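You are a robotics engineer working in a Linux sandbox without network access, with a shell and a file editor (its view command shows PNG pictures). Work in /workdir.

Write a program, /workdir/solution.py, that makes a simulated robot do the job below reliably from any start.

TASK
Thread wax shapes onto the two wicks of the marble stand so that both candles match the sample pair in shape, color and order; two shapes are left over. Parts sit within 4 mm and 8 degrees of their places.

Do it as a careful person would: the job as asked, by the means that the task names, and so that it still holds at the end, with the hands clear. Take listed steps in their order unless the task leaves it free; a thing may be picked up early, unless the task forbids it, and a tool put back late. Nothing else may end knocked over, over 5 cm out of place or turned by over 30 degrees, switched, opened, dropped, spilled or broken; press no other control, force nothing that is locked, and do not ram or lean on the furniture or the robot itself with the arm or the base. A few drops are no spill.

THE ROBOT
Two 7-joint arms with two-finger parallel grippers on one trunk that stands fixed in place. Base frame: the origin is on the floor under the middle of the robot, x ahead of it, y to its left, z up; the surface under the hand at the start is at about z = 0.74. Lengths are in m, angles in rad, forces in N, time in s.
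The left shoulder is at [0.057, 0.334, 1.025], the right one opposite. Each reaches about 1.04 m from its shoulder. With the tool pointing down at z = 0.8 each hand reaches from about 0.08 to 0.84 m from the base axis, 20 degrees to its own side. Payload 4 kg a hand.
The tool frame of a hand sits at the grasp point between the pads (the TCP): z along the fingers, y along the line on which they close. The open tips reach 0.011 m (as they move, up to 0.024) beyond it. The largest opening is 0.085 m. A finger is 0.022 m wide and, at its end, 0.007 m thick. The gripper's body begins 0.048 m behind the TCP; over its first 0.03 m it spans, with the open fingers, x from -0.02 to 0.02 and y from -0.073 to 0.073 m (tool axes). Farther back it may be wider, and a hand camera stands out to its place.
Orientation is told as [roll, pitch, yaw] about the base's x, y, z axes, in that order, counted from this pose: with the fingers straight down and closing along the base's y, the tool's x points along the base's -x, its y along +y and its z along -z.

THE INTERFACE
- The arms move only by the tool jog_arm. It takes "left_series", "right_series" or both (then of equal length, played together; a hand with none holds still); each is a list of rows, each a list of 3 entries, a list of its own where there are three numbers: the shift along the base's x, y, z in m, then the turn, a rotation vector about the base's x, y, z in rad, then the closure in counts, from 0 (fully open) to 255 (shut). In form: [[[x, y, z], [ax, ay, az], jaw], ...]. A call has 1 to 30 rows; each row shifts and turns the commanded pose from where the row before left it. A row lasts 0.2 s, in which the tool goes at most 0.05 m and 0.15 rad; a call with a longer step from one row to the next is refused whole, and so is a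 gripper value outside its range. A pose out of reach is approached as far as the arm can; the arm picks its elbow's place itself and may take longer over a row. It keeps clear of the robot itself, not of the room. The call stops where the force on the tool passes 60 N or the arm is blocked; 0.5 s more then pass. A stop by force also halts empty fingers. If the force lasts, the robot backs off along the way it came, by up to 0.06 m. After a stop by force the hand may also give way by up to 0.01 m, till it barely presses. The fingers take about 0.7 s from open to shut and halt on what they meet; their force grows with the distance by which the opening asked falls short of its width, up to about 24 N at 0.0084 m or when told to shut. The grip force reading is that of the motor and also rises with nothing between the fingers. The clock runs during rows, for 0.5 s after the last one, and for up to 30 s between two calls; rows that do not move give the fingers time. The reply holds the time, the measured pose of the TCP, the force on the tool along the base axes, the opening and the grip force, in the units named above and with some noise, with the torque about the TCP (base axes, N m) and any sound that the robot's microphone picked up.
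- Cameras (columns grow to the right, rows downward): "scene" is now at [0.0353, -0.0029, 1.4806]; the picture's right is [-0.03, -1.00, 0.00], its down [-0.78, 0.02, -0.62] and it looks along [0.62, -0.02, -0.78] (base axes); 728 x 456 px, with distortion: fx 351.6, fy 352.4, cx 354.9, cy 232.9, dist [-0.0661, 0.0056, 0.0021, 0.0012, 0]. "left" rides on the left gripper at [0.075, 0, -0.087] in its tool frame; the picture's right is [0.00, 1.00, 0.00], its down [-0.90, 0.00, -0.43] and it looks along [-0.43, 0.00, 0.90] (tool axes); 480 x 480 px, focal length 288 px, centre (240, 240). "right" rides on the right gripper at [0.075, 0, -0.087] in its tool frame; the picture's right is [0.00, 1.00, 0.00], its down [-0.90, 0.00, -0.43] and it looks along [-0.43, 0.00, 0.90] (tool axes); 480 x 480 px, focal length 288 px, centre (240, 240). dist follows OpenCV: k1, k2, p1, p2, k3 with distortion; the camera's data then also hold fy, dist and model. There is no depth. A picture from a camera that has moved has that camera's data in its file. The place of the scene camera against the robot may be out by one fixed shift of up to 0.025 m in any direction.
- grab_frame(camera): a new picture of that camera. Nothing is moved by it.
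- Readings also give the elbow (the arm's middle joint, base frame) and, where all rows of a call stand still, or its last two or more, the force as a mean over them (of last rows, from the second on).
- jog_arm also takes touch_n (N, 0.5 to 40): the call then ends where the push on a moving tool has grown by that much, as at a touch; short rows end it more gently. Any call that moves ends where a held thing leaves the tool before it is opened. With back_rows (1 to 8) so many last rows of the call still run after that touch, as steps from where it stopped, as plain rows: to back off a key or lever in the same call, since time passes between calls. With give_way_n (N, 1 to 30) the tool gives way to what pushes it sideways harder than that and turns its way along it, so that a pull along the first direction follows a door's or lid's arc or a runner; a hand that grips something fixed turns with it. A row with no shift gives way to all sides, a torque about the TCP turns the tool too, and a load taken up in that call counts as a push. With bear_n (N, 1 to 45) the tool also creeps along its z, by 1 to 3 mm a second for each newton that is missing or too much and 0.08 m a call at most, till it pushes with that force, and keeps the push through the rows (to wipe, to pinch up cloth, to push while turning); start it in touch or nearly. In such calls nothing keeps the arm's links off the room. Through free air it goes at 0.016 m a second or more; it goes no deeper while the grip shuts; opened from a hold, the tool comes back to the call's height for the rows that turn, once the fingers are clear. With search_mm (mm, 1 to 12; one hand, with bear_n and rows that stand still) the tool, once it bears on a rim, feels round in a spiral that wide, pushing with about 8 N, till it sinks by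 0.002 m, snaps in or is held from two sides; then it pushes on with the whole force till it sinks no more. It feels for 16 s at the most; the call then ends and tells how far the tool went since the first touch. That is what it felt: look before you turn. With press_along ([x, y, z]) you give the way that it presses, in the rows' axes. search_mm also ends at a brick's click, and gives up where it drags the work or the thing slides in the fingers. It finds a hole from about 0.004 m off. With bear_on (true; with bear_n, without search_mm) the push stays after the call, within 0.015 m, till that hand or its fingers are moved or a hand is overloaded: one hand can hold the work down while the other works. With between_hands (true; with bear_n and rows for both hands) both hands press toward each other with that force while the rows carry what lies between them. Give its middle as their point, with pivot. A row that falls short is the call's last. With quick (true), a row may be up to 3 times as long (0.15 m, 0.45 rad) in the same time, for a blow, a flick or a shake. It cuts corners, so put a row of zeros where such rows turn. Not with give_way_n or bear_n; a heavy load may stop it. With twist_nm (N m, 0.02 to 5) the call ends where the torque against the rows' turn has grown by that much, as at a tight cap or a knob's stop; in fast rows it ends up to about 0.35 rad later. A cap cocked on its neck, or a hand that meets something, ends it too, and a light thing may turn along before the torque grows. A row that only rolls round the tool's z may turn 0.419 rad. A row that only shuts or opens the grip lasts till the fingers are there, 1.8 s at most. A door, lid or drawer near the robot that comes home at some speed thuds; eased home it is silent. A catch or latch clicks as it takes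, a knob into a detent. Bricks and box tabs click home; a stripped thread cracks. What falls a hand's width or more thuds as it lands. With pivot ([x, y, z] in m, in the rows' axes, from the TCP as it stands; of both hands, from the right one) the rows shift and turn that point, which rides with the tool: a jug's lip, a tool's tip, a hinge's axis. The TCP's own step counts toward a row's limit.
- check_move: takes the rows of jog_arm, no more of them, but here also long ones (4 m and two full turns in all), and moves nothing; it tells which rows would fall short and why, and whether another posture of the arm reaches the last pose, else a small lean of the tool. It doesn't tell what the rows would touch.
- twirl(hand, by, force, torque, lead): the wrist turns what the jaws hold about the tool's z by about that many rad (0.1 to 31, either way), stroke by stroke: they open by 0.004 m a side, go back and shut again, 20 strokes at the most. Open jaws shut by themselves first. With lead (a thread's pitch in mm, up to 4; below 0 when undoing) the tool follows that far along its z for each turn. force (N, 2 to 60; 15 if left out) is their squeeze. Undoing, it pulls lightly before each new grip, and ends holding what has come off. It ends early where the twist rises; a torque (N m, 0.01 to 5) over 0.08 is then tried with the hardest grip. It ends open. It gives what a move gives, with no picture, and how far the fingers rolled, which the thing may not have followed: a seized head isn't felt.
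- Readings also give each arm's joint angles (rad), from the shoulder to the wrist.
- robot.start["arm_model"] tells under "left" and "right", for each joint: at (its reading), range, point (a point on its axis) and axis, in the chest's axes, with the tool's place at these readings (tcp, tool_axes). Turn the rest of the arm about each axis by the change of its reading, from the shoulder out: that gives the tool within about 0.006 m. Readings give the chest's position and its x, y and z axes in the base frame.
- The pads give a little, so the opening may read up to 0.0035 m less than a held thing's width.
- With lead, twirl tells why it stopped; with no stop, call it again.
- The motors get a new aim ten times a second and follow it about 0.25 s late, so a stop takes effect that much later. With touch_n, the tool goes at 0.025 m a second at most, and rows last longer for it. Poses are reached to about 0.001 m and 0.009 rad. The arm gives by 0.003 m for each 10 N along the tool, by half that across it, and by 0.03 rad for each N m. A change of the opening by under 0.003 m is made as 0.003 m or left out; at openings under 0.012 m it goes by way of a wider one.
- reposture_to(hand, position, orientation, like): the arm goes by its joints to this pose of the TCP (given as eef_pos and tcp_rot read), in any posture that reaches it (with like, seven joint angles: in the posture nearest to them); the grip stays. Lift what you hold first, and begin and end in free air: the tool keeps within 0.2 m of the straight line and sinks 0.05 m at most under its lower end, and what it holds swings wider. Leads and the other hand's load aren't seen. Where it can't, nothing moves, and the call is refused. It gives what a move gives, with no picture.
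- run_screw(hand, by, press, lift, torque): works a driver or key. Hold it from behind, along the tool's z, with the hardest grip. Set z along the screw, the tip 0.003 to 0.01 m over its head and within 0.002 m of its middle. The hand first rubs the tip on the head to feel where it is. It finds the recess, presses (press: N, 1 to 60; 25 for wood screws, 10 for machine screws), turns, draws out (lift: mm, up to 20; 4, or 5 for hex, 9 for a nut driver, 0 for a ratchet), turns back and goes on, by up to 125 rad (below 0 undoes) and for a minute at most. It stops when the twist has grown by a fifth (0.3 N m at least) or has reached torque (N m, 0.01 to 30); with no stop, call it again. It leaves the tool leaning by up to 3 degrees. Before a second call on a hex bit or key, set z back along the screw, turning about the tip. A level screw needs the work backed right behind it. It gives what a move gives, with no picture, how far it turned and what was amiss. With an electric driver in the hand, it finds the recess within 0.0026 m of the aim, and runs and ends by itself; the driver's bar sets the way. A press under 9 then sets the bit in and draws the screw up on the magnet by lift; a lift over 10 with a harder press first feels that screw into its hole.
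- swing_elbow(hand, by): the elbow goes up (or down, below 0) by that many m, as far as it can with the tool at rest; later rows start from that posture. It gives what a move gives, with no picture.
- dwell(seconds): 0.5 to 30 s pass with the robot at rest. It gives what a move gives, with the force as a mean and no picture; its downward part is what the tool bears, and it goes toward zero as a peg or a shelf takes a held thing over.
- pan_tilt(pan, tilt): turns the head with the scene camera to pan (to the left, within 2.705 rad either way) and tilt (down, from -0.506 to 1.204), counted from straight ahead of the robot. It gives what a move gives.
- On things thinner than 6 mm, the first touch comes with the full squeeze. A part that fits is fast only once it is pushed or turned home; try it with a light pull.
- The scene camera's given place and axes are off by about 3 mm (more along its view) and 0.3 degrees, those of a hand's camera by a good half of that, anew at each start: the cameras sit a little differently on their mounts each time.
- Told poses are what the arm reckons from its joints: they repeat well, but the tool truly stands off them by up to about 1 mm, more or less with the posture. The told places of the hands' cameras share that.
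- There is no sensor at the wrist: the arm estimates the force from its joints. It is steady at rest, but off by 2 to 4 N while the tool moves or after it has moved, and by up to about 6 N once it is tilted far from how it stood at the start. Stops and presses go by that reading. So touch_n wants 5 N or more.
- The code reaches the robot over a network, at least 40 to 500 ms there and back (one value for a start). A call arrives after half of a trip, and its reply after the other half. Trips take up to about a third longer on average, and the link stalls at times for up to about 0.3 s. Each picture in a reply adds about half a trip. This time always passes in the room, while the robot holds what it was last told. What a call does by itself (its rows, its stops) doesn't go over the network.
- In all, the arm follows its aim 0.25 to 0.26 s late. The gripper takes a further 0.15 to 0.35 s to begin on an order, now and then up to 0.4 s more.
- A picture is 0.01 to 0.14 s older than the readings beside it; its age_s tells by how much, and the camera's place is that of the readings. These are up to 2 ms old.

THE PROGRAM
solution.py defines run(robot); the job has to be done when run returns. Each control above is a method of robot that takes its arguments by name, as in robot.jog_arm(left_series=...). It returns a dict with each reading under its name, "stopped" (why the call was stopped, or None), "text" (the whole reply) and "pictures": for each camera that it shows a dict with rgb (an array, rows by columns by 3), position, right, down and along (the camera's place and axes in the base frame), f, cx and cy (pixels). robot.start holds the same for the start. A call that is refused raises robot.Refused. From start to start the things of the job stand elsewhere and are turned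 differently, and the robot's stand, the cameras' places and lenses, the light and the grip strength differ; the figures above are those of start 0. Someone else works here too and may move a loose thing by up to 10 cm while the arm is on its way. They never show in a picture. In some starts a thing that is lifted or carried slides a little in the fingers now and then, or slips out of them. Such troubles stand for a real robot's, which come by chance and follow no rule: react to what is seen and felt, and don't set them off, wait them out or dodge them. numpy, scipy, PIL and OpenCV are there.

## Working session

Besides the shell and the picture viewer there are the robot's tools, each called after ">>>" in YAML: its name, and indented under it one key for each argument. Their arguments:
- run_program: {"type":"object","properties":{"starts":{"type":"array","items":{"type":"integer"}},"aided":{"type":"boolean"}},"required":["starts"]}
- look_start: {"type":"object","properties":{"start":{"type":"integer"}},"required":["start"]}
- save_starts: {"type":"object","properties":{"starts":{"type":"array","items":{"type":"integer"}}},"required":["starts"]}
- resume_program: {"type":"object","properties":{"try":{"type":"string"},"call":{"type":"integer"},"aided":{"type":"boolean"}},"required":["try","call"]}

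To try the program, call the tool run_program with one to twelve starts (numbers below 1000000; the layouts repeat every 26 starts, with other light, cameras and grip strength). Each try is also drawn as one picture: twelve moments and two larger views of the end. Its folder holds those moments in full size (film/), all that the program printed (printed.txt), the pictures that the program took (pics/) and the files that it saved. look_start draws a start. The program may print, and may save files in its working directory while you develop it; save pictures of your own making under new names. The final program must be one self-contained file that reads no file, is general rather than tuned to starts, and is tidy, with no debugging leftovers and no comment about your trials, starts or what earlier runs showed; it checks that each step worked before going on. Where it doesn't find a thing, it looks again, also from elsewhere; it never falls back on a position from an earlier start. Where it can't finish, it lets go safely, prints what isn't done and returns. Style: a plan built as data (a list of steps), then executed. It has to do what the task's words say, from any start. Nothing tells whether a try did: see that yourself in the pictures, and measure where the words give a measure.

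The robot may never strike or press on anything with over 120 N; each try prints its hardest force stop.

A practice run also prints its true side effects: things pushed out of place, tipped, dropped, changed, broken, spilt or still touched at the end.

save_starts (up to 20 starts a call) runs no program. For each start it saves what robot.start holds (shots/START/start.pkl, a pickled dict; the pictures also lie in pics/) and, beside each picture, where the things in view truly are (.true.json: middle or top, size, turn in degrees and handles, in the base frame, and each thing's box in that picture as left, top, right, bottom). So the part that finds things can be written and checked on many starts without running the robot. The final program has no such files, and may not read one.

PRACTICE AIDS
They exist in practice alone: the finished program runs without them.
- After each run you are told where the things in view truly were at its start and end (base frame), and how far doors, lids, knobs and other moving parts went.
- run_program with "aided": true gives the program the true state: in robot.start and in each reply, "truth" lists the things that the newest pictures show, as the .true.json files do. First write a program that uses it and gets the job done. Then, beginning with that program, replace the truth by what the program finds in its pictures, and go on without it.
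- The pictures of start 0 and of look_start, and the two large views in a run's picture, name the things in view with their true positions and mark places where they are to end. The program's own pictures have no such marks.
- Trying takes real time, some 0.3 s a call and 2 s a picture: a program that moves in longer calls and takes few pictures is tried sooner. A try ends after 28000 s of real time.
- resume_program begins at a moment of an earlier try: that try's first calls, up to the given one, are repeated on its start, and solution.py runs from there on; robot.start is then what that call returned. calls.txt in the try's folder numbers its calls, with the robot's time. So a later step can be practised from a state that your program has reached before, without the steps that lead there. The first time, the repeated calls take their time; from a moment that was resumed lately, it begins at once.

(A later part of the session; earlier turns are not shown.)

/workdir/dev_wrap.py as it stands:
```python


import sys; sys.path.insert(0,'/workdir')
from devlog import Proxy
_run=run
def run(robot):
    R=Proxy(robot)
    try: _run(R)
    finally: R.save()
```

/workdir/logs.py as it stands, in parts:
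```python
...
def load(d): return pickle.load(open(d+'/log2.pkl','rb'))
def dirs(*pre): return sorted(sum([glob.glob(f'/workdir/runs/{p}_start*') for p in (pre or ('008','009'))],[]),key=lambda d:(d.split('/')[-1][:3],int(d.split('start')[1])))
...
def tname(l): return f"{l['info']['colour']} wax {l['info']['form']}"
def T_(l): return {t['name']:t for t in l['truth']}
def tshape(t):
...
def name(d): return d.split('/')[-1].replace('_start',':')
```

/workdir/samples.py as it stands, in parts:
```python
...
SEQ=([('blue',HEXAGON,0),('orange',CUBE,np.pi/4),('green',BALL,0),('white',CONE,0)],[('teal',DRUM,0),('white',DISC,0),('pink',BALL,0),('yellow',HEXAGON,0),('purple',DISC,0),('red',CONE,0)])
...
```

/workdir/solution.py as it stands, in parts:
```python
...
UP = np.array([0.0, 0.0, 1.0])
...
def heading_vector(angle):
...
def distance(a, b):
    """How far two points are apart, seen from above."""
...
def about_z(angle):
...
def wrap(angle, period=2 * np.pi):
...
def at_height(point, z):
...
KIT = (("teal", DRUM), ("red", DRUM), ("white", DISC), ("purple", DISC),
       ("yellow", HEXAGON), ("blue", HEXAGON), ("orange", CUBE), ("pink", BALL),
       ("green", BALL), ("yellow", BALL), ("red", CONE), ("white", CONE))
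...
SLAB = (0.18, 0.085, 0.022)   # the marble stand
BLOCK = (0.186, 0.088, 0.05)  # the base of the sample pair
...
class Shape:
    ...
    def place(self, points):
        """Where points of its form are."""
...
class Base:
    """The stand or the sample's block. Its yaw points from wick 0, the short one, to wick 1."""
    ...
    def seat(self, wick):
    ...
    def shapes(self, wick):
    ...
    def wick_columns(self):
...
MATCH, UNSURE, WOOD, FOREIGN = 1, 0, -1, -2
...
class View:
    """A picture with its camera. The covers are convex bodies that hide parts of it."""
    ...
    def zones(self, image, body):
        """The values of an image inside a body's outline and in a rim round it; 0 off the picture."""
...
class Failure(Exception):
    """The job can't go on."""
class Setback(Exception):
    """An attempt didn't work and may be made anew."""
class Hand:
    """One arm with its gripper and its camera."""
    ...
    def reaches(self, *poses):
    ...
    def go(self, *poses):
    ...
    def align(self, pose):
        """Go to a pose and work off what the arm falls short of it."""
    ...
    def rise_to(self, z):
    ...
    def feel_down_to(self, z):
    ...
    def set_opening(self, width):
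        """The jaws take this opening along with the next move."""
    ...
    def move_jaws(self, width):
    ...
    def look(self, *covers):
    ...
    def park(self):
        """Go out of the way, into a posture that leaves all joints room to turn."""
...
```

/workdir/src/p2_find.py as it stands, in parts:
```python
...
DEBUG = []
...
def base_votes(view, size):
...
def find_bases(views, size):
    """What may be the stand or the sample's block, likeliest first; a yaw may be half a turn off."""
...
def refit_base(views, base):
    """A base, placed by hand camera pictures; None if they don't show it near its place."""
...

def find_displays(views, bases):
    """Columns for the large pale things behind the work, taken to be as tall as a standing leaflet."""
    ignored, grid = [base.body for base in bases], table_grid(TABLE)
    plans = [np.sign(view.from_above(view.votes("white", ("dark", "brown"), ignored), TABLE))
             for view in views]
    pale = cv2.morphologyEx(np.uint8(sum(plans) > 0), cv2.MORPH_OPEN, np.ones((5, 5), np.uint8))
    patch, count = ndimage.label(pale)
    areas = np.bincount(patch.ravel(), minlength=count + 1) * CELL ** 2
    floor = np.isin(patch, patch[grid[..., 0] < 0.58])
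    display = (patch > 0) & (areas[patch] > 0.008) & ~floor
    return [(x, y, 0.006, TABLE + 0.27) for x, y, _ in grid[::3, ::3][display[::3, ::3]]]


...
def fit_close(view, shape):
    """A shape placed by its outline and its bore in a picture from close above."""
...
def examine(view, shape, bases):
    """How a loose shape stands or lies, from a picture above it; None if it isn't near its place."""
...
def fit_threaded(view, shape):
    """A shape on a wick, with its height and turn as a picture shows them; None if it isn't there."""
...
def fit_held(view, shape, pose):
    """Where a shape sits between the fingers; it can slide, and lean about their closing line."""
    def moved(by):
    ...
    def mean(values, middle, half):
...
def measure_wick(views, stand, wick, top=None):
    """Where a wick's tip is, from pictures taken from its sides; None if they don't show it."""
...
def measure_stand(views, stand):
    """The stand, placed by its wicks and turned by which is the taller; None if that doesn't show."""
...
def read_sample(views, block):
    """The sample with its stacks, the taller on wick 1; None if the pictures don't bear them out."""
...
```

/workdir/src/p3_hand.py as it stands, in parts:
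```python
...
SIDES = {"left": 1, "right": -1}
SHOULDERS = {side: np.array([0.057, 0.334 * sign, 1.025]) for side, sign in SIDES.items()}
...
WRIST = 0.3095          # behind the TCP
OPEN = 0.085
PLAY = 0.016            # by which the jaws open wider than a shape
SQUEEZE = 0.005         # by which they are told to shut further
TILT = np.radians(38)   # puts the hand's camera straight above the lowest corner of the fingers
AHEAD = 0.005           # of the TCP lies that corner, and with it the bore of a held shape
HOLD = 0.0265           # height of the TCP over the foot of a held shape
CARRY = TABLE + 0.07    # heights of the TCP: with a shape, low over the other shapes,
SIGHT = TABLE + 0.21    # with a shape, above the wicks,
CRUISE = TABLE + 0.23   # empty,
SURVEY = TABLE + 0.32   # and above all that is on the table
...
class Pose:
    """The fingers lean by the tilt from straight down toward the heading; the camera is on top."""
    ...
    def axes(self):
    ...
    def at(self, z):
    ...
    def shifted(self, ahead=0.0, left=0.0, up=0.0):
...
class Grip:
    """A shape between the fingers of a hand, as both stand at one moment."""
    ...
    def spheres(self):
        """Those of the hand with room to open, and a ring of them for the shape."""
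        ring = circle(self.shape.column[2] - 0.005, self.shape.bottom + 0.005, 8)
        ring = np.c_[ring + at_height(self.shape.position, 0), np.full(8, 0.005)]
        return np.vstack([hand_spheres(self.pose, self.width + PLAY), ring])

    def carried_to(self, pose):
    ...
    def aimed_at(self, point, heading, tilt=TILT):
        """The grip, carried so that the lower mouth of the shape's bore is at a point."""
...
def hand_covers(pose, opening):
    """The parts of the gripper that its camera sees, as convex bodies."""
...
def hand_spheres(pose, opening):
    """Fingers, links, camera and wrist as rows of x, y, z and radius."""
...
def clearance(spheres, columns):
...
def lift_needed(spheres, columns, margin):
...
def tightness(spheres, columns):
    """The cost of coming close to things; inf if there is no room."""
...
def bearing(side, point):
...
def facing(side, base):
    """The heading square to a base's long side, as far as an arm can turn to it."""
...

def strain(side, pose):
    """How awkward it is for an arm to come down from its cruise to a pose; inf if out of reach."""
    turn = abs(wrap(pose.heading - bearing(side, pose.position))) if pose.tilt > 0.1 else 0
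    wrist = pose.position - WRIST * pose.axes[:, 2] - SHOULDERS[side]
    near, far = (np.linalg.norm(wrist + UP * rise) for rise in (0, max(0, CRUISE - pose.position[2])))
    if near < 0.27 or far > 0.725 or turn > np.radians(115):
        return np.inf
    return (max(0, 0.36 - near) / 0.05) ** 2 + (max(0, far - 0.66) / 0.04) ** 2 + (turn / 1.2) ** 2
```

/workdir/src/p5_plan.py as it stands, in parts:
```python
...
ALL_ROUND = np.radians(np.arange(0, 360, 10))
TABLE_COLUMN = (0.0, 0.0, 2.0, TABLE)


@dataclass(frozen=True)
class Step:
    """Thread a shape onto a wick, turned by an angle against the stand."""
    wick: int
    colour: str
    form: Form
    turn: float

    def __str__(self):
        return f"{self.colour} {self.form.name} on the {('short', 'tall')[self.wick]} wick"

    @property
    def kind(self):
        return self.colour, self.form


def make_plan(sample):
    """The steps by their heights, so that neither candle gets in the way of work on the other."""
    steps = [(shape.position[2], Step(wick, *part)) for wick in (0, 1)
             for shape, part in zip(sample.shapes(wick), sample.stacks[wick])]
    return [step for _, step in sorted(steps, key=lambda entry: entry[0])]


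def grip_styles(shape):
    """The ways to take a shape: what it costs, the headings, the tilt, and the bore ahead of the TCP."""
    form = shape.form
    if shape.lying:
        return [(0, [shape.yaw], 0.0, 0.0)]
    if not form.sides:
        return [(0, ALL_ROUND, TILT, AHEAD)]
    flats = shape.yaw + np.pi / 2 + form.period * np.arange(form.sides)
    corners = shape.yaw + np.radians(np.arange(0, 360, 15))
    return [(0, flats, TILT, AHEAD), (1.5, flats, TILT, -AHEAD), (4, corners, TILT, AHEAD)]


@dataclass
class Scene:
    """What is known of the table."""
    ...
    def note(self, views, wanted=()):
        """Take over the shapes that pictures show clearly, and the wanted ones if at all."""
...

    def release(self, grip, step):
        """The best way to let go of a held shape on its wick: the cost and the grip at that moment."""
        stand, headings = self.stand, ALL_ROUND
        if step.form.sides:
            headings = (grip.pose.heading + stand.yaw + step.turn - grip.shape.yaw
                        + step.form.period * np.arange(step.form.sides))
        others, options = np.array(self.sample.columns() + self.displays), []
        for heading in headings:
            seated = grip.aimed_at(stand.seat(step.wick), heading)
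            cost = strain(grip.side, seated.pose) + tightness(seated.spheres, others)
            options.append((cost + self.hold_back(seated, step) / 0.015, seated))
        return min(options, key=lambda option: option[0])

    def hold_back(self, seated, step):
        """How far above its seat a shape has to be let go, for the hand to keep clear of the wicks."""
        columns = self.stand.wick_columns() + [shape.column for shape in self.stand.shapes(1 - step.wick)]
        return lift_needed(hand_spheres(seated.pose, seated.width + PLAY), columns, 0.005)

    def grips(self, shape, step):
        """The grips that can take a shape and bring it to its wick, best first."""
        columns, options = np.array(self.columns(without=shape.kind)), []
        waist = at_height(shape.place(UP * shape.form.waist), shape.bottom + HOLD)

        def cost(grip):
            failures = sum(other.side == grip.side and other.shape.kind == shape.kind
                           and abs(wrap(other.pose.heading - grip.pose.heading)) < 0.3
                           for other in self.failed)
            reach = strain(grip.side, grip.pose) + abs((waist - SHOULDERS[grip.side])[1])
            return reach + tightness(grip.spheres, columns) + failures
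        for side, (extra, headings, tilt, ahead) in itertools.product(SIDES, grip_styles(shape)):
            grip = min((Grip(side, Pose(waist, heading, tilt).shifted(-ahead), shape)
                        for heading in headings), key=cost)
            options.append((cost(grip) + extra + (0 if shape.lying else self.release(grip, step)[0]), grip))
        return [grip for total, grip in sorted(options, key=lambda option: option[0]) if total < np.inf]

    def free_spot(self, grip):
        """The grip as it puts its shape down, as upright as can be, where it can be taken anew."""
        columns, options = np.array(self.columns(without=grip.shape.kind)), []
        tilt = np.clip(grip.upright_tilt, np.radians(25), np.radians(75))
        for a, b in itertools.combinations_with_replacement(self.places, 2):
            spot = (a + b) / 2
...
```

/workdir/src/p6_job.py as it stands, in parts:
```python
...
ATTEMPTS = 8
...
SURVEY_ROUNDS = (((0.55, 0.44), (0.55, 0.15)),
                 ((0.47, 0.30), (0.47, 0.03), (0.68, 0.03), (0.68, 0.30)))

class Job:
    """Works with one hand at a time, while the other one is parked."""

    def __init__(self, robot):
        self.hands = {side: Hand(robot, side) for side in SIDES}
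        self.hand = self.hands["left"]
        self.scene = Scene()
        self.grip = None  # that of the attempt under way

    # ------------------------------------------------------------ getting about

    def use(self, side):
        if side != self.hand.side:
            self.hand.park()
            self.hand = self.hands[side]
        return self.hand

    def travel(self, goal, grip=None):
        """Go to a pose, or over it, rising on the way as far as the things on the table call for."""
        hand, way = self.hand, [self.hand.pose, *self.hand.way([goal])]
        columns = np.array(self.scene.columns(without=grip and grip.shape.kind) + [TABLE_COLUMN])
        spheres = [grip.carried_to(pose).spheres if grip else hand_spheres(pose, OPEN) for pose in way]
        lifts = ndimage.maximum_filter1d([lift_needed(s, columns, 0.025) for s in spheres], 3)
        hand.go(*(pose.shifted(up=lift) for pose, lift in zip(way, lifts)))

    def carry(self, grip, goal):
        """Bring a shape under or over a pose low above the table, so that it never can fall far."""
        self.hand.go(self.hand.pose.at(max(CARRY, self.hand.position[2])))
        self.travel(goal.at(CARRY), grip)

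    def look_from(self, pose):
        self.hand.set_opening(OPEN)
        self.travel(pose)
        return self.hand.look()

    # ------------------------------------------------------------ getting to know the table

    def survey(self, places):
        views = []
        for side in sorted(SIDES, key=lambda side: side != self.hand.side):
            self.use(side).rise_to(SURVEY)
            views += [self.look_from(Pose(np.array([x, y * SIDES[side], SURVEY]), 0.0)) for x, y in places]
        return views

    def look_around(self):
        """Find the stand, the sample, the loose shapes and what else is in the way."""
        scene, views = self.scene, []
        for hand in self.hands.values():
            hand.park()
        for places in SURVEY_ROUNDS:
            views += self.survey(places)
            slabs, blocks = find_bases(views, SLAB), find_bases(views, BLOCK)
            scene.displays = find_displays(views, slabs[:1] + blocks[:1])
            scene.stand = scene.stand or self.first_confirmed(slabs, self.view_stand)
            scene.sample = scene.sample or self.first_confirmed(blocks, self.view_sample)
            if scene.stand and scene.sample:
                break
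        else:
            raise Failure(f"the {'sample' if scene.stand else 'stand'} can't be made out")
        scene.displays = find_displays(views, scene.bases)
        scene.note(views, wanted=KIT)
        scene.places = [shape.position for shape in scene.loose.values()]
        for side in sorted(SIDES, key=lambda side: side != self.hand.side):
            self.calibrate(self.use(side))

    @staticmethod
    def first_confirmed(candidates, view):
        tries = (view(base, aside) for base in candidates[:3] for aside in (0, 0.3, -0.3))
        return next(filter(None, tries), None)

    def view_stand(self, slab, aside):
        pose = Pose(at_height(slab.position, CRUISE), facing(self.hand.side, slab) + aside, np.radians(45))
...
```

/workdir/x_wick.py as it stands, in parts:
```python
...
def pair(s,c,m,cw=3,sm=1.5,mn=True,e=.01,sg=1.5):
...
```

View /workdir/v/a.png

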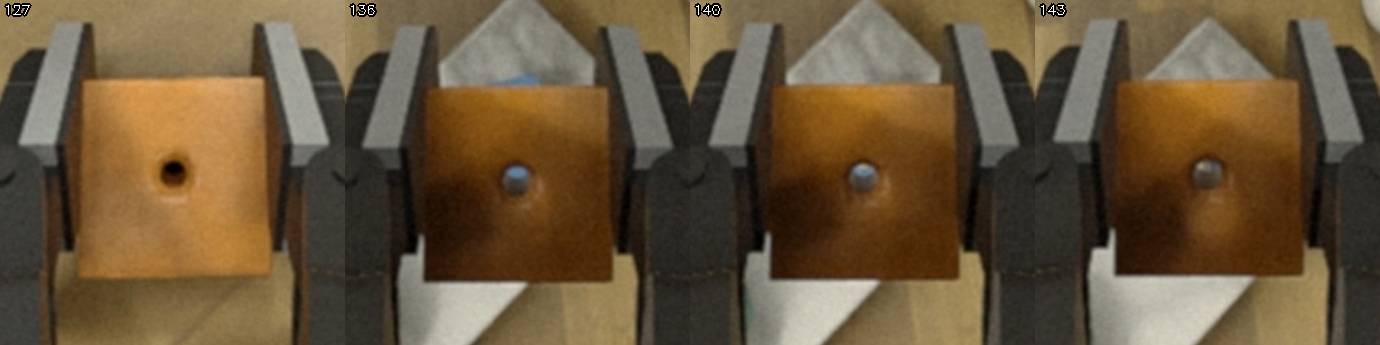

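```bash
cd /workdir; python trace.py 012_start69 "yellow wax hexagon" | cut -c1-150 | head -8; python - <<'EOF'
p='src/p3_hand.py';s=open(p).read()
s=s.replace('''    @property
    def upright_tilt(self):''','''    @property
    def regular(self):
        """Whether the shape can be threaded from this grip: upright, at the usual tilt, by its flats."""
        return (not self.shape.lying and abs(self.pose.tilt - TILT) < 0.05
                and self.width < self.shape.form.width + 0.002)

    @property
    def upright_tilt(self):''')
s=s.replace('''    @property
    def spheres(self):
        """Those of the hand with room to open, and a ring of them for the shape."""
''','''    @property
    def open_hand(self):
        """The spheres of the hand, with the jaws as they come to the shape and leave it."""
        return hand_spheres(self.pose, self.width + PLAY)

    @property
    def spheres(self):
        """Those of the open hand, and a ring of them for the shape."""
''').replace("np.vstack([hand_spheres(self.pose, self.width + PLAY), ring])","np.vstack([self.open_hand, ring])")
old=s[s.index('def strain'):s.index('    if near < 0.27')]
s=s.replace(old,'''def strain(side, pose):
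    """How awkward it is for an arm to come down to a pose; inf if that is out of its reach."""
    turn = abs(wrap(pose.heading - bearing(side, pose.position))) if pose.tilt > 0.1 else 0
    descent = max(0, CRUISE - pose.position[2]) if pose.tilt > 0.5 else 0.1
    wrist = pose.position - WRIST * pose.axes[:, 2] - SHOULDERS[side]
    near, far = np.linalg.norm(wrist), np.linalg.norm(wrist + UP * descent)
''')
open(p,'w').write(s)

p='src/p5_plan.py';s=open(p).read()
old=s[s.index('def grip_styles'):s.index('@dataclass\nclass Scene')]
s=s.replace(old,'''def grip_styles(shape):
    """The ways to take a shape: extra cost, headings, tilt, and how far the bore is ahead of the TCP."""
    form = shape.form
    if shape.lying:
        return [(0, [shape.yaw], tilt, 0.0) for tilt in (0.0, 0.17)]
    around = shape.yaw + np.radians(np.arange(0, 360, 15))
    steep = [(1, around, tilt, 0.0) for tilt in (0.0, 0.17, 0.35)]
    if not form.sides:
        return [(0, ALL_ROUND, TILT, AHEAD)] + steep
    flats = shape.yaw + np.pi / 2 + form.period * np.arange(form.sides)
    return [(0, flats, TILT, AHEAD), (1.5, flats, TILT, -AHEAD), (1, around, TILT, AHEAD)] + steep


''')
s=s.replace('''TABLE_COLUMN =''','''DETOUR = 10  # the cost of putting a shape down to take it anew
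TABLE_COLUMN =''')
old=s[s.index('    def release(self'):]
s=s.replace(old,'''    def release(self, grip, step):
        """The best way to seat a held shape on its wick: the cost and the grip at that moment."""
        stand, headings, tolerance = self.stand, ALL_ROUND, 0.015
        if step.form.sides:  # it would turn if it slid far down the wick by itself
            turns = stand.yaw + step.turn - grip.shape.yaw + step.form.period * np.arange(step.form.sides)
            headings, tolerance = grip.pose.heading + turns, 0.004
        others = np.array(self.sample.columns() + self.displays)

        def cost(seated):
            return (strain(grip.side, seated.pose) + tightness(seated.open_hand, others)
                    + self.hold_back(seated, step) / tolerance)
        seated = min((grip.aimed_at(stand.seat(step.wick), heading) for heading in headings), key=cost)
        return cost(seated), seated

    def hold_back(self, seated, step):
        """How far above its seat a shape has to be let go, for the hand to keep clear of the wicks."""
        columns = self.stand.wick_columns() + [shape.column for shape in self.stand.shapes(1 - step.wick)]
        return lift_needed(seated.open_hand, columns, 0.005)

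    def grips(self, shape, step):
        """The grips that can take a shape for a step, best first."""
        columns, options = np.array(self.columns(without=shape.kind)), []
        waist = at_height(shape.place(UP * shape.form.waist), shape.bottom + HOLD)

        def cost(grip):
            reach = strain(grip.side, grip.pose) + abs((waist - SHOULDERS[grip.side])[1])
            failures = sum(other.side == grip.side and other.shape.kind == shape.kind
                           and distance(other.pose.position, grip.pose.position) < 0.004
                           for other in self.failed)
            askew = (grip.width - shape.form.width) / 0.01
            return reach if reach == np.inf else reach + tightness(grip.open_hand, columns) + failures + askew
        for side, (extra, headings, tilt, ahead) in itertools.product(SIDES, grip_styles(shape)):
            grip = min((Grip(side, Pose(waist, heading, tilt).shifted(-ahead), shape)
                        for heading in headings), key=cost)
            onward = self.release(grip, step)[0] if grip.regular else np.inf
            options.append((cost(grip) + extra + (onward if onward < np.inf else DETOUR), grip))
        return [grip for total, grip in sorted(options, key=lambda option: option[0]) if total < np.inf]

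    def free_spot(self, grip):
        """The grip as it puts its shape down, as upright as can be, where it is easily taken anew."""
        columns, options = np.array(self.columns(without=grip.shape.kind)), []
        tilt = np.clip(grip.upright_tilt, 0, np.radians(75))
        for a, b in itertools.combinations_with_replacement(self.places, 2):
            spot = (a + b) / 2
            cost = 5 * distance(spot, grip.pose.position)
            cost += max(0, 0.04 - clearance(np.array([[*spot, 0.026]]), columns)) / 0.005
            headings = bearing(grip.side, spot) + np.array([-0.7, 0, 0.7])
            for pose in (Pose(spot + UP * HOLD, heading) for heading in headings):
                cost += min(2, tightness(hand_spheres(pose, OPEN), columns))
            for heading in headings:
                down = grip.aimed_at(spot, heading, tilt)
                lift = lift_needed(down.spheres, [TABLE_COLUMN], 0.001)
                down = grip.carried_to(down.pose.shifted(up=lift))
                options.append((cost + strain(grip.side, down.pose) + tightness(down.spheres, columns), down))
        return min(options, key=lambda option: option[0])[1]
''')
open(p,'w').write(s)

p='src/p2_find.py';s=open(p).read()
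s=s.replace('''def find_displays(views, bases):''','''def has_left(view, stand):
    """Whether a picture shows bare wood over much of the place where the stand should be."""
    inside, _ = view.zones(base_votes(view, SLAB), stand.body)
    return np.sum(inside == WOOD) > 0.2 * np.sum(inside != UNSURE) + 0.01 * inside.size


def find_displays(views, bases):''')
open(p,'w').write(s)

p='src/p6_job.py';s=open(p).read()
s=s[:s.index('class Job:')]+'''class Job:
    """Works with one hand at a time, while the other one is parked."""

    def __init__(self, robot):
        self.hands = {side: Hand(robot, side) for side in SIDES}
        self.hand = self.hands["left"]
        self.scene = Scene()
        self.grip = None  # the last one made

    @property
    def held(self):
        """The grip as it is now; None if the hand is empty."""
        return self.grip.carried_to(self.hand.pose) if self.grip and self.hand.holding else None

    # ------------------------------------------------------------ getting about

    def use(self, side):
        if side != self.hand.side:
            self.hand.park()
            self.hand = self.hands[side]
        return self.hand

    def in_turn(self):
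        """Both hands, one after the other."""
        return map(self.use, sorted(SIDES, key=lambda side: side != self.hand.side))

    def travel(self, goal):
        """Go to a pose, or over it, rising on the way as far as the things on the table call for."""
        hand, held = self.hand, self.held
        if not held:
            hand.set_opening(OPEN)
        way = [hand.pose, *hand.way([goal])]
        columns = np.array(self.scene.columns(without=held and held.shape.kind) + [TABLE_COLUMN])
        spheres = [held.carried_to(pose).spheres if held else hand_spheres(pose, OPEN) for pose in way]
        lifts = ndimage.maximum_filter1d([lift_needed(s, columns, 0.025) for s in spheres], 3)
        hand.go(*(pose.shifted(up=lift) for pose, lift in zip(way, lifts)))

    def look_from(self, pose):
        self.travel(pose)
        return self.hand.look(*([self.held.shape.body] if self.held else []))

    # ------------------------------------------------------------ getting to know the table

    def survey(self, places):
        views = []
        for hand in self.in_turn():
            hand.rise_to(SURVEY)
            views += [self.look_from(Pose(np.array([x, y * SIDES[hand.side], SURVEY]), 0.0))
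                      for x, y in places]
        return views

    def look_around(self):
        """Find the stand, the sample, the loose shapes and what else is in the way."""
        scene, views = self.scene, []
        for hand in self.hands.values():
            hand.park()
        for places in SURVEY_ROUNDS:
            views += self.survey(places)
            slabs, blocks = find_bases(views, SLAB), find_bases(views, BLOCK)
            scene.displays = find_displays(views, slabs[:1] + blocks[:1])
            scene.stand = scene.stand or next(filter(None, map(self.view_stand, slabs[:3])), None)
            scene.sample = scene.sample or next(filter(None, map(self.view_sample, blocks[:3])), None)
            if scene.stand and scene.sample:
                break
        else:
            raise Failure(f"the {'sample' if scene.stand else 'stand'} can't be made out")
        scene.note(views, wanted=KIT)
        scene.places = [shape.position for shape in scene.loose.values()]
        for hand in self.in_turn():
            self.calibrate(hand)

    def view_stand(self, slab):
        """The stand, measured at about the place of a slab; None if it isn't there."""
        for aside in (0, 0.3, -0.3, 0):
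            heading = facing(self.hand.side, slab) + aside
            pose = Pose(at_height(slab.position, CRUISE), heading, np.radians(45))
            views = [self.look_from(pose.shifted(-0.11, left)) for left in (0.05, -0.05)]
            stand = measure_stand(views, slab)
            if stand:
                return stand
            near = [b for b in find_bases(views[-1:], SLAB) if distance(b.position, slab.position) < 0.13]
            if near:
                slab = slab.moved(near[0].position - slab.position, wrap(near[0].yaw - slab.yaw, np.pi))
        return None

    def find_stand_anew(self):
        self.hand.rise_to(CRUISE)
        stand = self.view_stand(self.scene.stand)
        if not stand:
            raise Failure("the stand can't be made out any more")
        self.scene.stand = stand

    def view_sample(self, block):
        """The sample, read from the front of a block; None if it isn't there."""
        hand = self.use(min(SIDES, key=lambda side: distance(block.position, SHOULDERS[side])))
        for aside in (0, 0.3, -0.3):
            pose = Pose(at_height(block.position, CRUISE), facing(hand.side, block) + aside, np.radians(68))
            views = [self.look_from(pose.shifted(-0.17))]
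            placed_block = refit_base(views, block)
            sample = placed_block and read_sample(views, placed_block)
            if sample:
                return sample
        return None

    def calibrate(self, hand):
        """Find how far a hand's camera is off its told place, from one shape seen at two headings."""
        def poses(shape):
            return [Pose(at_height(shape.position, SIGHT), bearing(hand.side, shape.position) + turn)
                    for turn in (-0.8, 0.8)]

        def cost(shape):
            return distance(shape.position, hand.rest.position) + sum(
                strain(hand.side, pose) + tightness(hand_spheres(pose, OPEN), self.scene.columns())
                for pose in poses(shape))
        for shape in sorted(self.scene.loose.values(), key=cost)[:3]:
            one, other = (examine(self.look_from(pose), shape, self.scene.bases) for pose in poses(shape))
            if one and other:
                turns = np.subtract(*(about_z(pose.heading) for pose in poses(shape)))
                error = np.linalg.lstsq(turns, one.position - other.position, rcond=None)[0]
                if np.linalg.norm(error) < 0.007:
                    hand.camera_error = error @ Pose(error, 0.0).axes
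                    return

    def search(self, kind):
        """The loose shape of a kind, looked for anew if its place isn't known; None if it's nowhere."""
        for places in SURVEY_ROUNDS:
            if kind not in self.scene.loose:
                self.scene.note(self.survey(places), wanted=[kind])
        return self.scene.loose.get(kind)

    # ------------------------------------------------------------ picking up and putting down

    def choose_grip(self, shape, step):
        for grip in self.scene.grips(shape, step):
            hand, poses = self.use(grip.side), [grip.pose.shifted(up=0.1), grip.pose]
            cost, seated = self.scene.release(grip, step)
            if grip.regular and cost < np.inf:
                poses += [seated.pose.at(SIGHT), seated.pose]
            if hand.reaches(*poses):
                return grip
            hand.park()
            if hand.reaches(*poses):
                return grip
        raise Failure(f"there is no room to take the {shape}")

    def approach(self, step):
        """Bring a hand over a step's shape; returns the grip for it, or None if the shape is nowhere."""
        scene = self.scene
        for _ in range(ATTEMPTS):
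            shape = self.search(step.kind)
            if not shape:
                return None
            view = self.look_from(self.choose_grip(shape, step).pose.at(CRUISE))
            if has_left(view, scene.stand):
                self.find_stand_anew()
            scene.note([view], wanted=[step.kind])
            seen = scene.loose.get(step.kind)
            if seen and distance(seen.position, shape.position) < 0.03:
                seen = scene.loose[step.kind] = examine(view, seen, scene.bases)
                if seen:
                    return self.choose_grip(seen, step)
                del scene.loose[step.kind]
        return None

    def pick(self, grip):
        """Take a shape as planned, after a look from close by."""
        hand, planned = self.hand, grip.shape
        self.travel(grip.pose.at(CRUISE))
        hand.set_opening(grip.width + PLAY)
        hand.go(grip.pose.shifted(up=0.055))
        shape = examine(hand.look(), planned, self.scene.bases)
        if not shape or shape.lying != planned.lying or distance(shape.position, planned.position) > 0.005:
            raise Setback("it isn't as it was")
        pose = replace(grip.pose, position=grip.pose.position + shape.position - planned.position)
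        hand.align(pose.shifted(up=0.045))
        if hand.feel_down_to(pose.position[2]):
            self.scene.failed.append(grip)
            raise Setback("the fingers met something")
        hand.move_jaws(shape.form.width - SQUEEZE)
        if not hand.holding or hand.opening > grip.width + 0.004:
            self.scene.failed.append(grip)
            hand.move_jaws(grip.width + PLAY)
            raise Setback("the fingers didn't get it")
        self.grip = Grip(hand.side, hand.pose, fit_close(hand.look(), shape))
        hand.go(hand.pose.at(CARRY))

    def set_down(self):
        hand, down = self.hand, self.scene.free_spot(self.held)
        self.travel(down.pose.at(CARRY))
        hand.feel_down_to(down.pose.position[2])
        hand.move_jaws(hand.opening + PLAY)
        hand.rise_to(CARRY + 0.05)

    # ------------------------------------------------------------ threading

    def carry(self, step):
        """Bring the held shape near its wick, low over the table as far as can be, and raise it."""
        seated = self.scene.release(self.held, step)[1].pose
        near = next(pose for pose in self.hand.way([seated]) if distance(pose.position, seated.position) < 0.13)
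        self.travel(near.at(CARRY))
        self.travel(near.at(SIGHT))

    def sight_wick(self, step):
        """Measure a wick with the camera of the hand that holds its shape; False if it doesn't show."""
        stand, seated, views = self.scene.stand, self.scene.release(self.held, step)[1], []
        for back, left in ((0.08, 0.055), (0.08, -0.055), (0.11, -0.04), (0.11, 0.04)):
            views.append(self.look_from(seated.pose.at(SIGHT).shifted(-back, left)))
            if has_left(views[-1], stand):
                break
            tip = measure_wick(views, stand, step.wick)
            if tip is not None:
                self.scene.stand = stand.moved(tip - stand.tip(step.wick))
                return True
        return False

    def line_up(self, step):
        """Bring the held shape's bore just above its wick; False if the stand has gone from under it."""
        hand, stand, taken = self.hand, self.scene.stand, self.grip
        aim = stand.tip(step.wick) + UP * 0.012
        over = taken.aimed_at(aim, self.scene.release(taken, step)[1].pose.heading).pose
        self.travel(over.at(SIGHT))
        for _ in range(3):
            hand.align(over)
            view = hand.look()
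            shape, score = fit_held(view, taken.carried_to(hand.pose).shape, hand.pose)
            if has_left(view, stand):
                return False
            self.grip = Grip(hand.side, hand.pose, shape)
            if score < 0.6 or abs(self.grip.upright_tilt - TILT) > np.radians(8):
                raise Setback("it has slid in the fingers")
            over = self.grip.aimed_at(aim, hand.pose.heading - step.twist(shape, stand)).pose
            if distance(over.position, hand.position) < 0.002:
                break
        hand.align(over)
        return True

    def seat_height(self, grip, step):
        """How low the TCP can go with a grip round a wick."""
        seated = grip.carried_to(grip.pose.at(self.scene.stand.seat(step.wick)[2] + HOLD + 0.001))
        return seated.pose.position[2] + self.scene.hold_back(seated, step)

    def let_go(self):
        self.grip = self.grip.carried_to(self.hand.pose)
        self.hand.move_jaws(self.grip.width + PLAY)
        self.hand.rise_to(CRUISE)

    def thread(self, step):
        """Bring the held shape to its wick and guide it down."""
        if not self.grip.regular or self.scene.release(self.grip, step)[0] == np.inf:
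            raise Setback("it has to be put down and taken anew")
        self.carry(step)
        if not (self.sight_wick(step) and self.line_up(step)):
            self.find_stand_anew()
            if not (self.sight_wick(step) and self.line_up(step)):
                raise Setback("the wick doesn't show")
        self.hand.feel_down_to(self.seat_height(self.held, step))
        if self.held and self.held.shape.bottom > self.scene.stand.tip(step.wick)[2] - 0.015:
            self.hand.rise_to(SIGHT)
            raise Setback("it doesn't go onto the wick")
        self.let_go()

    def inspect(self, step):
        """The shape of a step as it sits on its wick; None if it isn't there."""
        for aside in (0, 0.4, -0.4):
            stand = self.scene.stand
            wanted = Shape(*step.kind, stand.seat(step.wick), stand.yaw + step.turn)
            straight = bearing(self.hand.side, wanted.position)
            heading = straight + np.clip(wrap(self.hand.pose.heading - straight) + aside, -0.8, 0.8)
            view = self.look_from(Pose(at_height(wanted.position, CRUISE), heading).shifted(-0.12))
            shape = fit_threaded(view, wanted)
            if shape:
                return shape
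            if has_left(view, stand):
                self.find_stand_anew()
        return None

    def square_up(self, shape, step):
        """Take a shape that is twisted or hangs on its wick as it was held before, and put it right."""
        hand, stand = self.hand, self.scene.stand
        right = self.grip.aimed_at(stand.seat(step.wick), self.grip.pose.heading)
        wrong = self.grip.aimed_at(shape.position, right.pose.heading + step.twist(shape, stand))
        height = max(wrong.pose.position[2], self.seat_height(wrong, step), self.seat_height(right, step))
        if height > wrong.pose.position[2] + shape.form.height - 0.008:
            return
        self.travel(wrong.pose.at(CRUISE))
        hand.set_opening(wrong.width + PLAY)
        hand.align(wrong.pose.at(SIGHT))
        if not hand.feel_down_to(height):
            hand.move_jaws(shape.form.width - SQUEEZE)
            hand.align(right.pose.at(height))
            hand.feel_down_to(self.seat_height(right, step))
        self.let_go()

    # ------------------------------------------------------------ one step

    def attempt(self, step):
        """One try at a step; returns its shape as it then sits on the wick, or None."""
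        grip = self.approach(step)
        if grip:
            self.pick(grip)
            self.thread(step)
        self.scene.loose.pop(step.kind, None)
        shape = self.inspect(step)
        if not shape and not grip:
            raise Failure(f"the {step.colour} {step.form.name} is nowhere to be seen")
        return shape

    def free_hand(self):
        """Put down what the hand may hold, and raise it."""
        if self.held:
            self.set_down()
        self.hand.rise_to(CRUISE)

    def recover(self, step):
        """After a setback: empty the hand and see where the shape is now."""
        for _ in range(3):
            with suppress(Setback):
                self.free_hand()
                above = Pose(self.hand.position, bearing(self.hand.side, self.hand.position))
                return self.scene.note([self.look_from(above)], wanted=[step.kind])
        raise Failure(f"the {self.hand.side} hand is stuck")

    def bring(self, step):
        """Get a step's shape onto its wick; returns it as it sits there."""
        for _ in range(ATTEMPTS):
            try:
                shape = self.attempt(step)
                if shape:
                    return shape
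                print(f"{step}: trying again (it isn't on the wick)")
            except Setback as setback:
                print(f"{step}: trying again ({setback})")
                self.recover(step)
        raise Failure(f"{ATTEMPTS} attempts came to nothing")

    def do(self, step):
        """Carry out a step; returns whether its shape was seen to sit right."""
        shape = self.bring(step)
        for _ in range(2):
            if shape and not step.is_met(shape, self.scene.stand):
                print(f"{step}: squaring it up")
                self.square_up(shape, step)
                shape = self.inspect(step)
        right = bool(shape) and step.is_met(shape, self.scene.stand)
        self.scene.stand.stacks[step.wick].append((*step.kind, step.turn))
        return right

    def withdraw(self):
        with suppress(Setback):
            self.free_hand()
            self.hand.park()


def run(robot):
    job, plan, done = Job(robot), [], []
    try:
        job.look_around()
        plan = make_plan(job.scene.sample)
        for step in plan:
            if job.do(step):
                done.append(step)
    except (Failure, Setback, robot.Refused) as trouble:
        print(f"Stopped: {trouble}.")
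    job.withdraw()
    undone = [str(step) for step in plan if step not in done] if plan else ["both candles"]
    print(f"Not done: {', '.join(undone)}." if undone else "Both candles match the sample pair.")
'''
open(p,'w').write(s)
p='src/p5_plan.py';s=open(p).read()
s=s.replace('''        return self.colour, self.form


def make_plan''','''        return self.colour, self.form

    def twist(self, shape, stand):
        """By how much a shape is turned from how the step wants it."""
        return wrap(shape.yaw - stand.yaw - self.turn, self.form.period) if self.form.sides else 0.0

    def is_met(self, shape, stand):
        hangs = shape.bottom > stand.seat(self.wick)[2] + 0.008
        return not hangs and abs(self.twist(shape, stand)) < np.radians(4.5)


def make_plan''')
open(p,'w').write(s)
EOF
cat > t_left.py <<'EOF'
from samples import *
np.set_printoptions(precision=2)
R={};Z=[]
for d in dirs(*sys.argv[1:]):
    log,_=load(d);T={}
    for l in log:
        T.update(T_(l));tag=l['stack'][1]
        if tag not in('approach','sight_wick','line_up','inspect') or not l['info']: continue
        H=Hand.__new__(Hand);H.side=l['cam'];H.note(l['last']);i=l['info']
        v=View({**l['pic'],'position':l['pic']['position']-H.axes@i['err']},hand_covers(H.pose,H.opening))
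        st=Base(SLAB,np.array(i['stand'][:3]),i['stand'][3],tuple(q[:c] for q,c in zip(SEQ,i['count'])))
        def f(st):
            inside,_=v.zones(base_votes(v,SLAB),st.body);return np.sum(inside==WOOD)/(np.sum(inside!=UNSURE)+.05*inside.size)
        R.setdefault(tag,[]).append((f(st),np.mean([has_left(v,st.moved(.06*heading_vector(a))) for a in np.arange(8)*np.pi/4]),name(d),l['n']))
        if tag=='inspect':
            q=SEQ[i['wick']][i['count'][i['wick']]];w=Shape(q[0],q[1],st.seat(i['wick']),st.yaw+q[2]);s=fit_threaded(v,w);dbg=list(DEBUG);t=T[tname(l)]
            Z.append((str(w),dbg[0],(s.position[2]-tshape(t).position[2])*1e3 if s else np.nan,np.degrees(wrap(s.yaw-tshape(t).yaw,q[1].period)) if s and q[1].sides else 0))
for k,r in R.items(): print(k,len(r),'wood',np.percentile([x[0] for x in r],[50,95,100]),max(r)[2:],'detect 6cm %.2f'%np.mean([x[1] for x in r]))
for k in dict.fromkeys(z[0] for z in Z):
    a=np.array([z[1:] for z in Z if z[0]==k]);print(k,'share %.2f'%a[:,0].min(),'dz',a[:,1].round(1),'yaw %.1f'%np.abs(a[:,2]).max())
EOF
export OMP_NUM_THREADS=1; python t_left.py 012; cat src/p*.py dev_wrap.py > solution.py
```

```text
6 survey  [0.835, 0.029, 0.748] yaw -94.0 tilt 0
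219 approach  [0.835, 0.029, 0.748] yaw -94.0 tilt 0 hand -60 38 rel [   3.5   -1.3 -203.5] w84.7 stand 108 108.0
223 pick  [0.835, 0.029, 0.748] yaw -94.0 tilt 0 hand -19 38 rel [  4.3   0.9 -54. ] w66.9 stand 108 108.0
230 pick  [0.836, 0.029, 0.748] yaw -94.0 tilt 0 hand -19 38 rel [ 5.2  0.8 -1.1] w50.0 stand 108 108.0
234 recover  [0.834, 0.028, 0.748] yaw -95.0 tilt 0 hand -21 38 rel [   4.9   -1.  -204. ] w85.1 stand 108 108.0
237 approach  [0.834, 0.028, 0.748] yaw -95.0 tilt 0 hand -22 38 rel [   4.7    0.  -202.9] w85.1 stand 108 108.0
241 pick  [0.834, 0.028, 0.748] yaw -95.0 tilt 0 hand -21 38 rel [  5.7   0.2 -55.1] w66.3 stand 108 108.0
245 pick  [0.834, 0.028, 0.748] yaw -96.0 tilt 0 hand -21 38 rel [4.8 0.4 0.1] w50.0 stand 108 108.0
approach 34 wood [0.05 0.1  0.14] ('012:69', 219) detect 6cm 0.54
sight_wick 66 wood [0.06 0.09 0.13] ('012:21', 330) detect 6cm 0.92
line_up 36 wood [0.06 0.11 0.12] ('012:69', 283) detect 6cm 0.94
inspect 33 wood [0.06 0.09 0.11] ('012:69', 185) detect 6cm 1.00
blue hexagon share 0.89 dz [-2.2 -5.6 -4.5 -5.6] yaw 2.7
teal drum share 0.83 dz [-5.2 -6.  -3.  -5.6] yaw 0.0
orange cube share 0.80 dz [-4.9  0.4 -1.9  2.2] yaw 1.9
white disc share 1.00 dz [-3.1  3.6  0.2] yaw 0.0
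pink ball share 0.88 dz [-2.6 -2.6 -3.4] yaw 0.0
green ball share 0.86 dz [-3.7 -1.5  2.3] yaw 0.0
yellow hexagon share 0.89 dz [ 0.  -1.5 -0.4] yaw 0.8
white cone share 0.99 dz [-0.4  6.4  4.9] yaw 0.0
purple disc share 0.91 dz [-1.4  4.6 -4.8] yaw 0.0
red cone share 0.95 dz [-3.   6.8 -1.9] yaw 0.0
```

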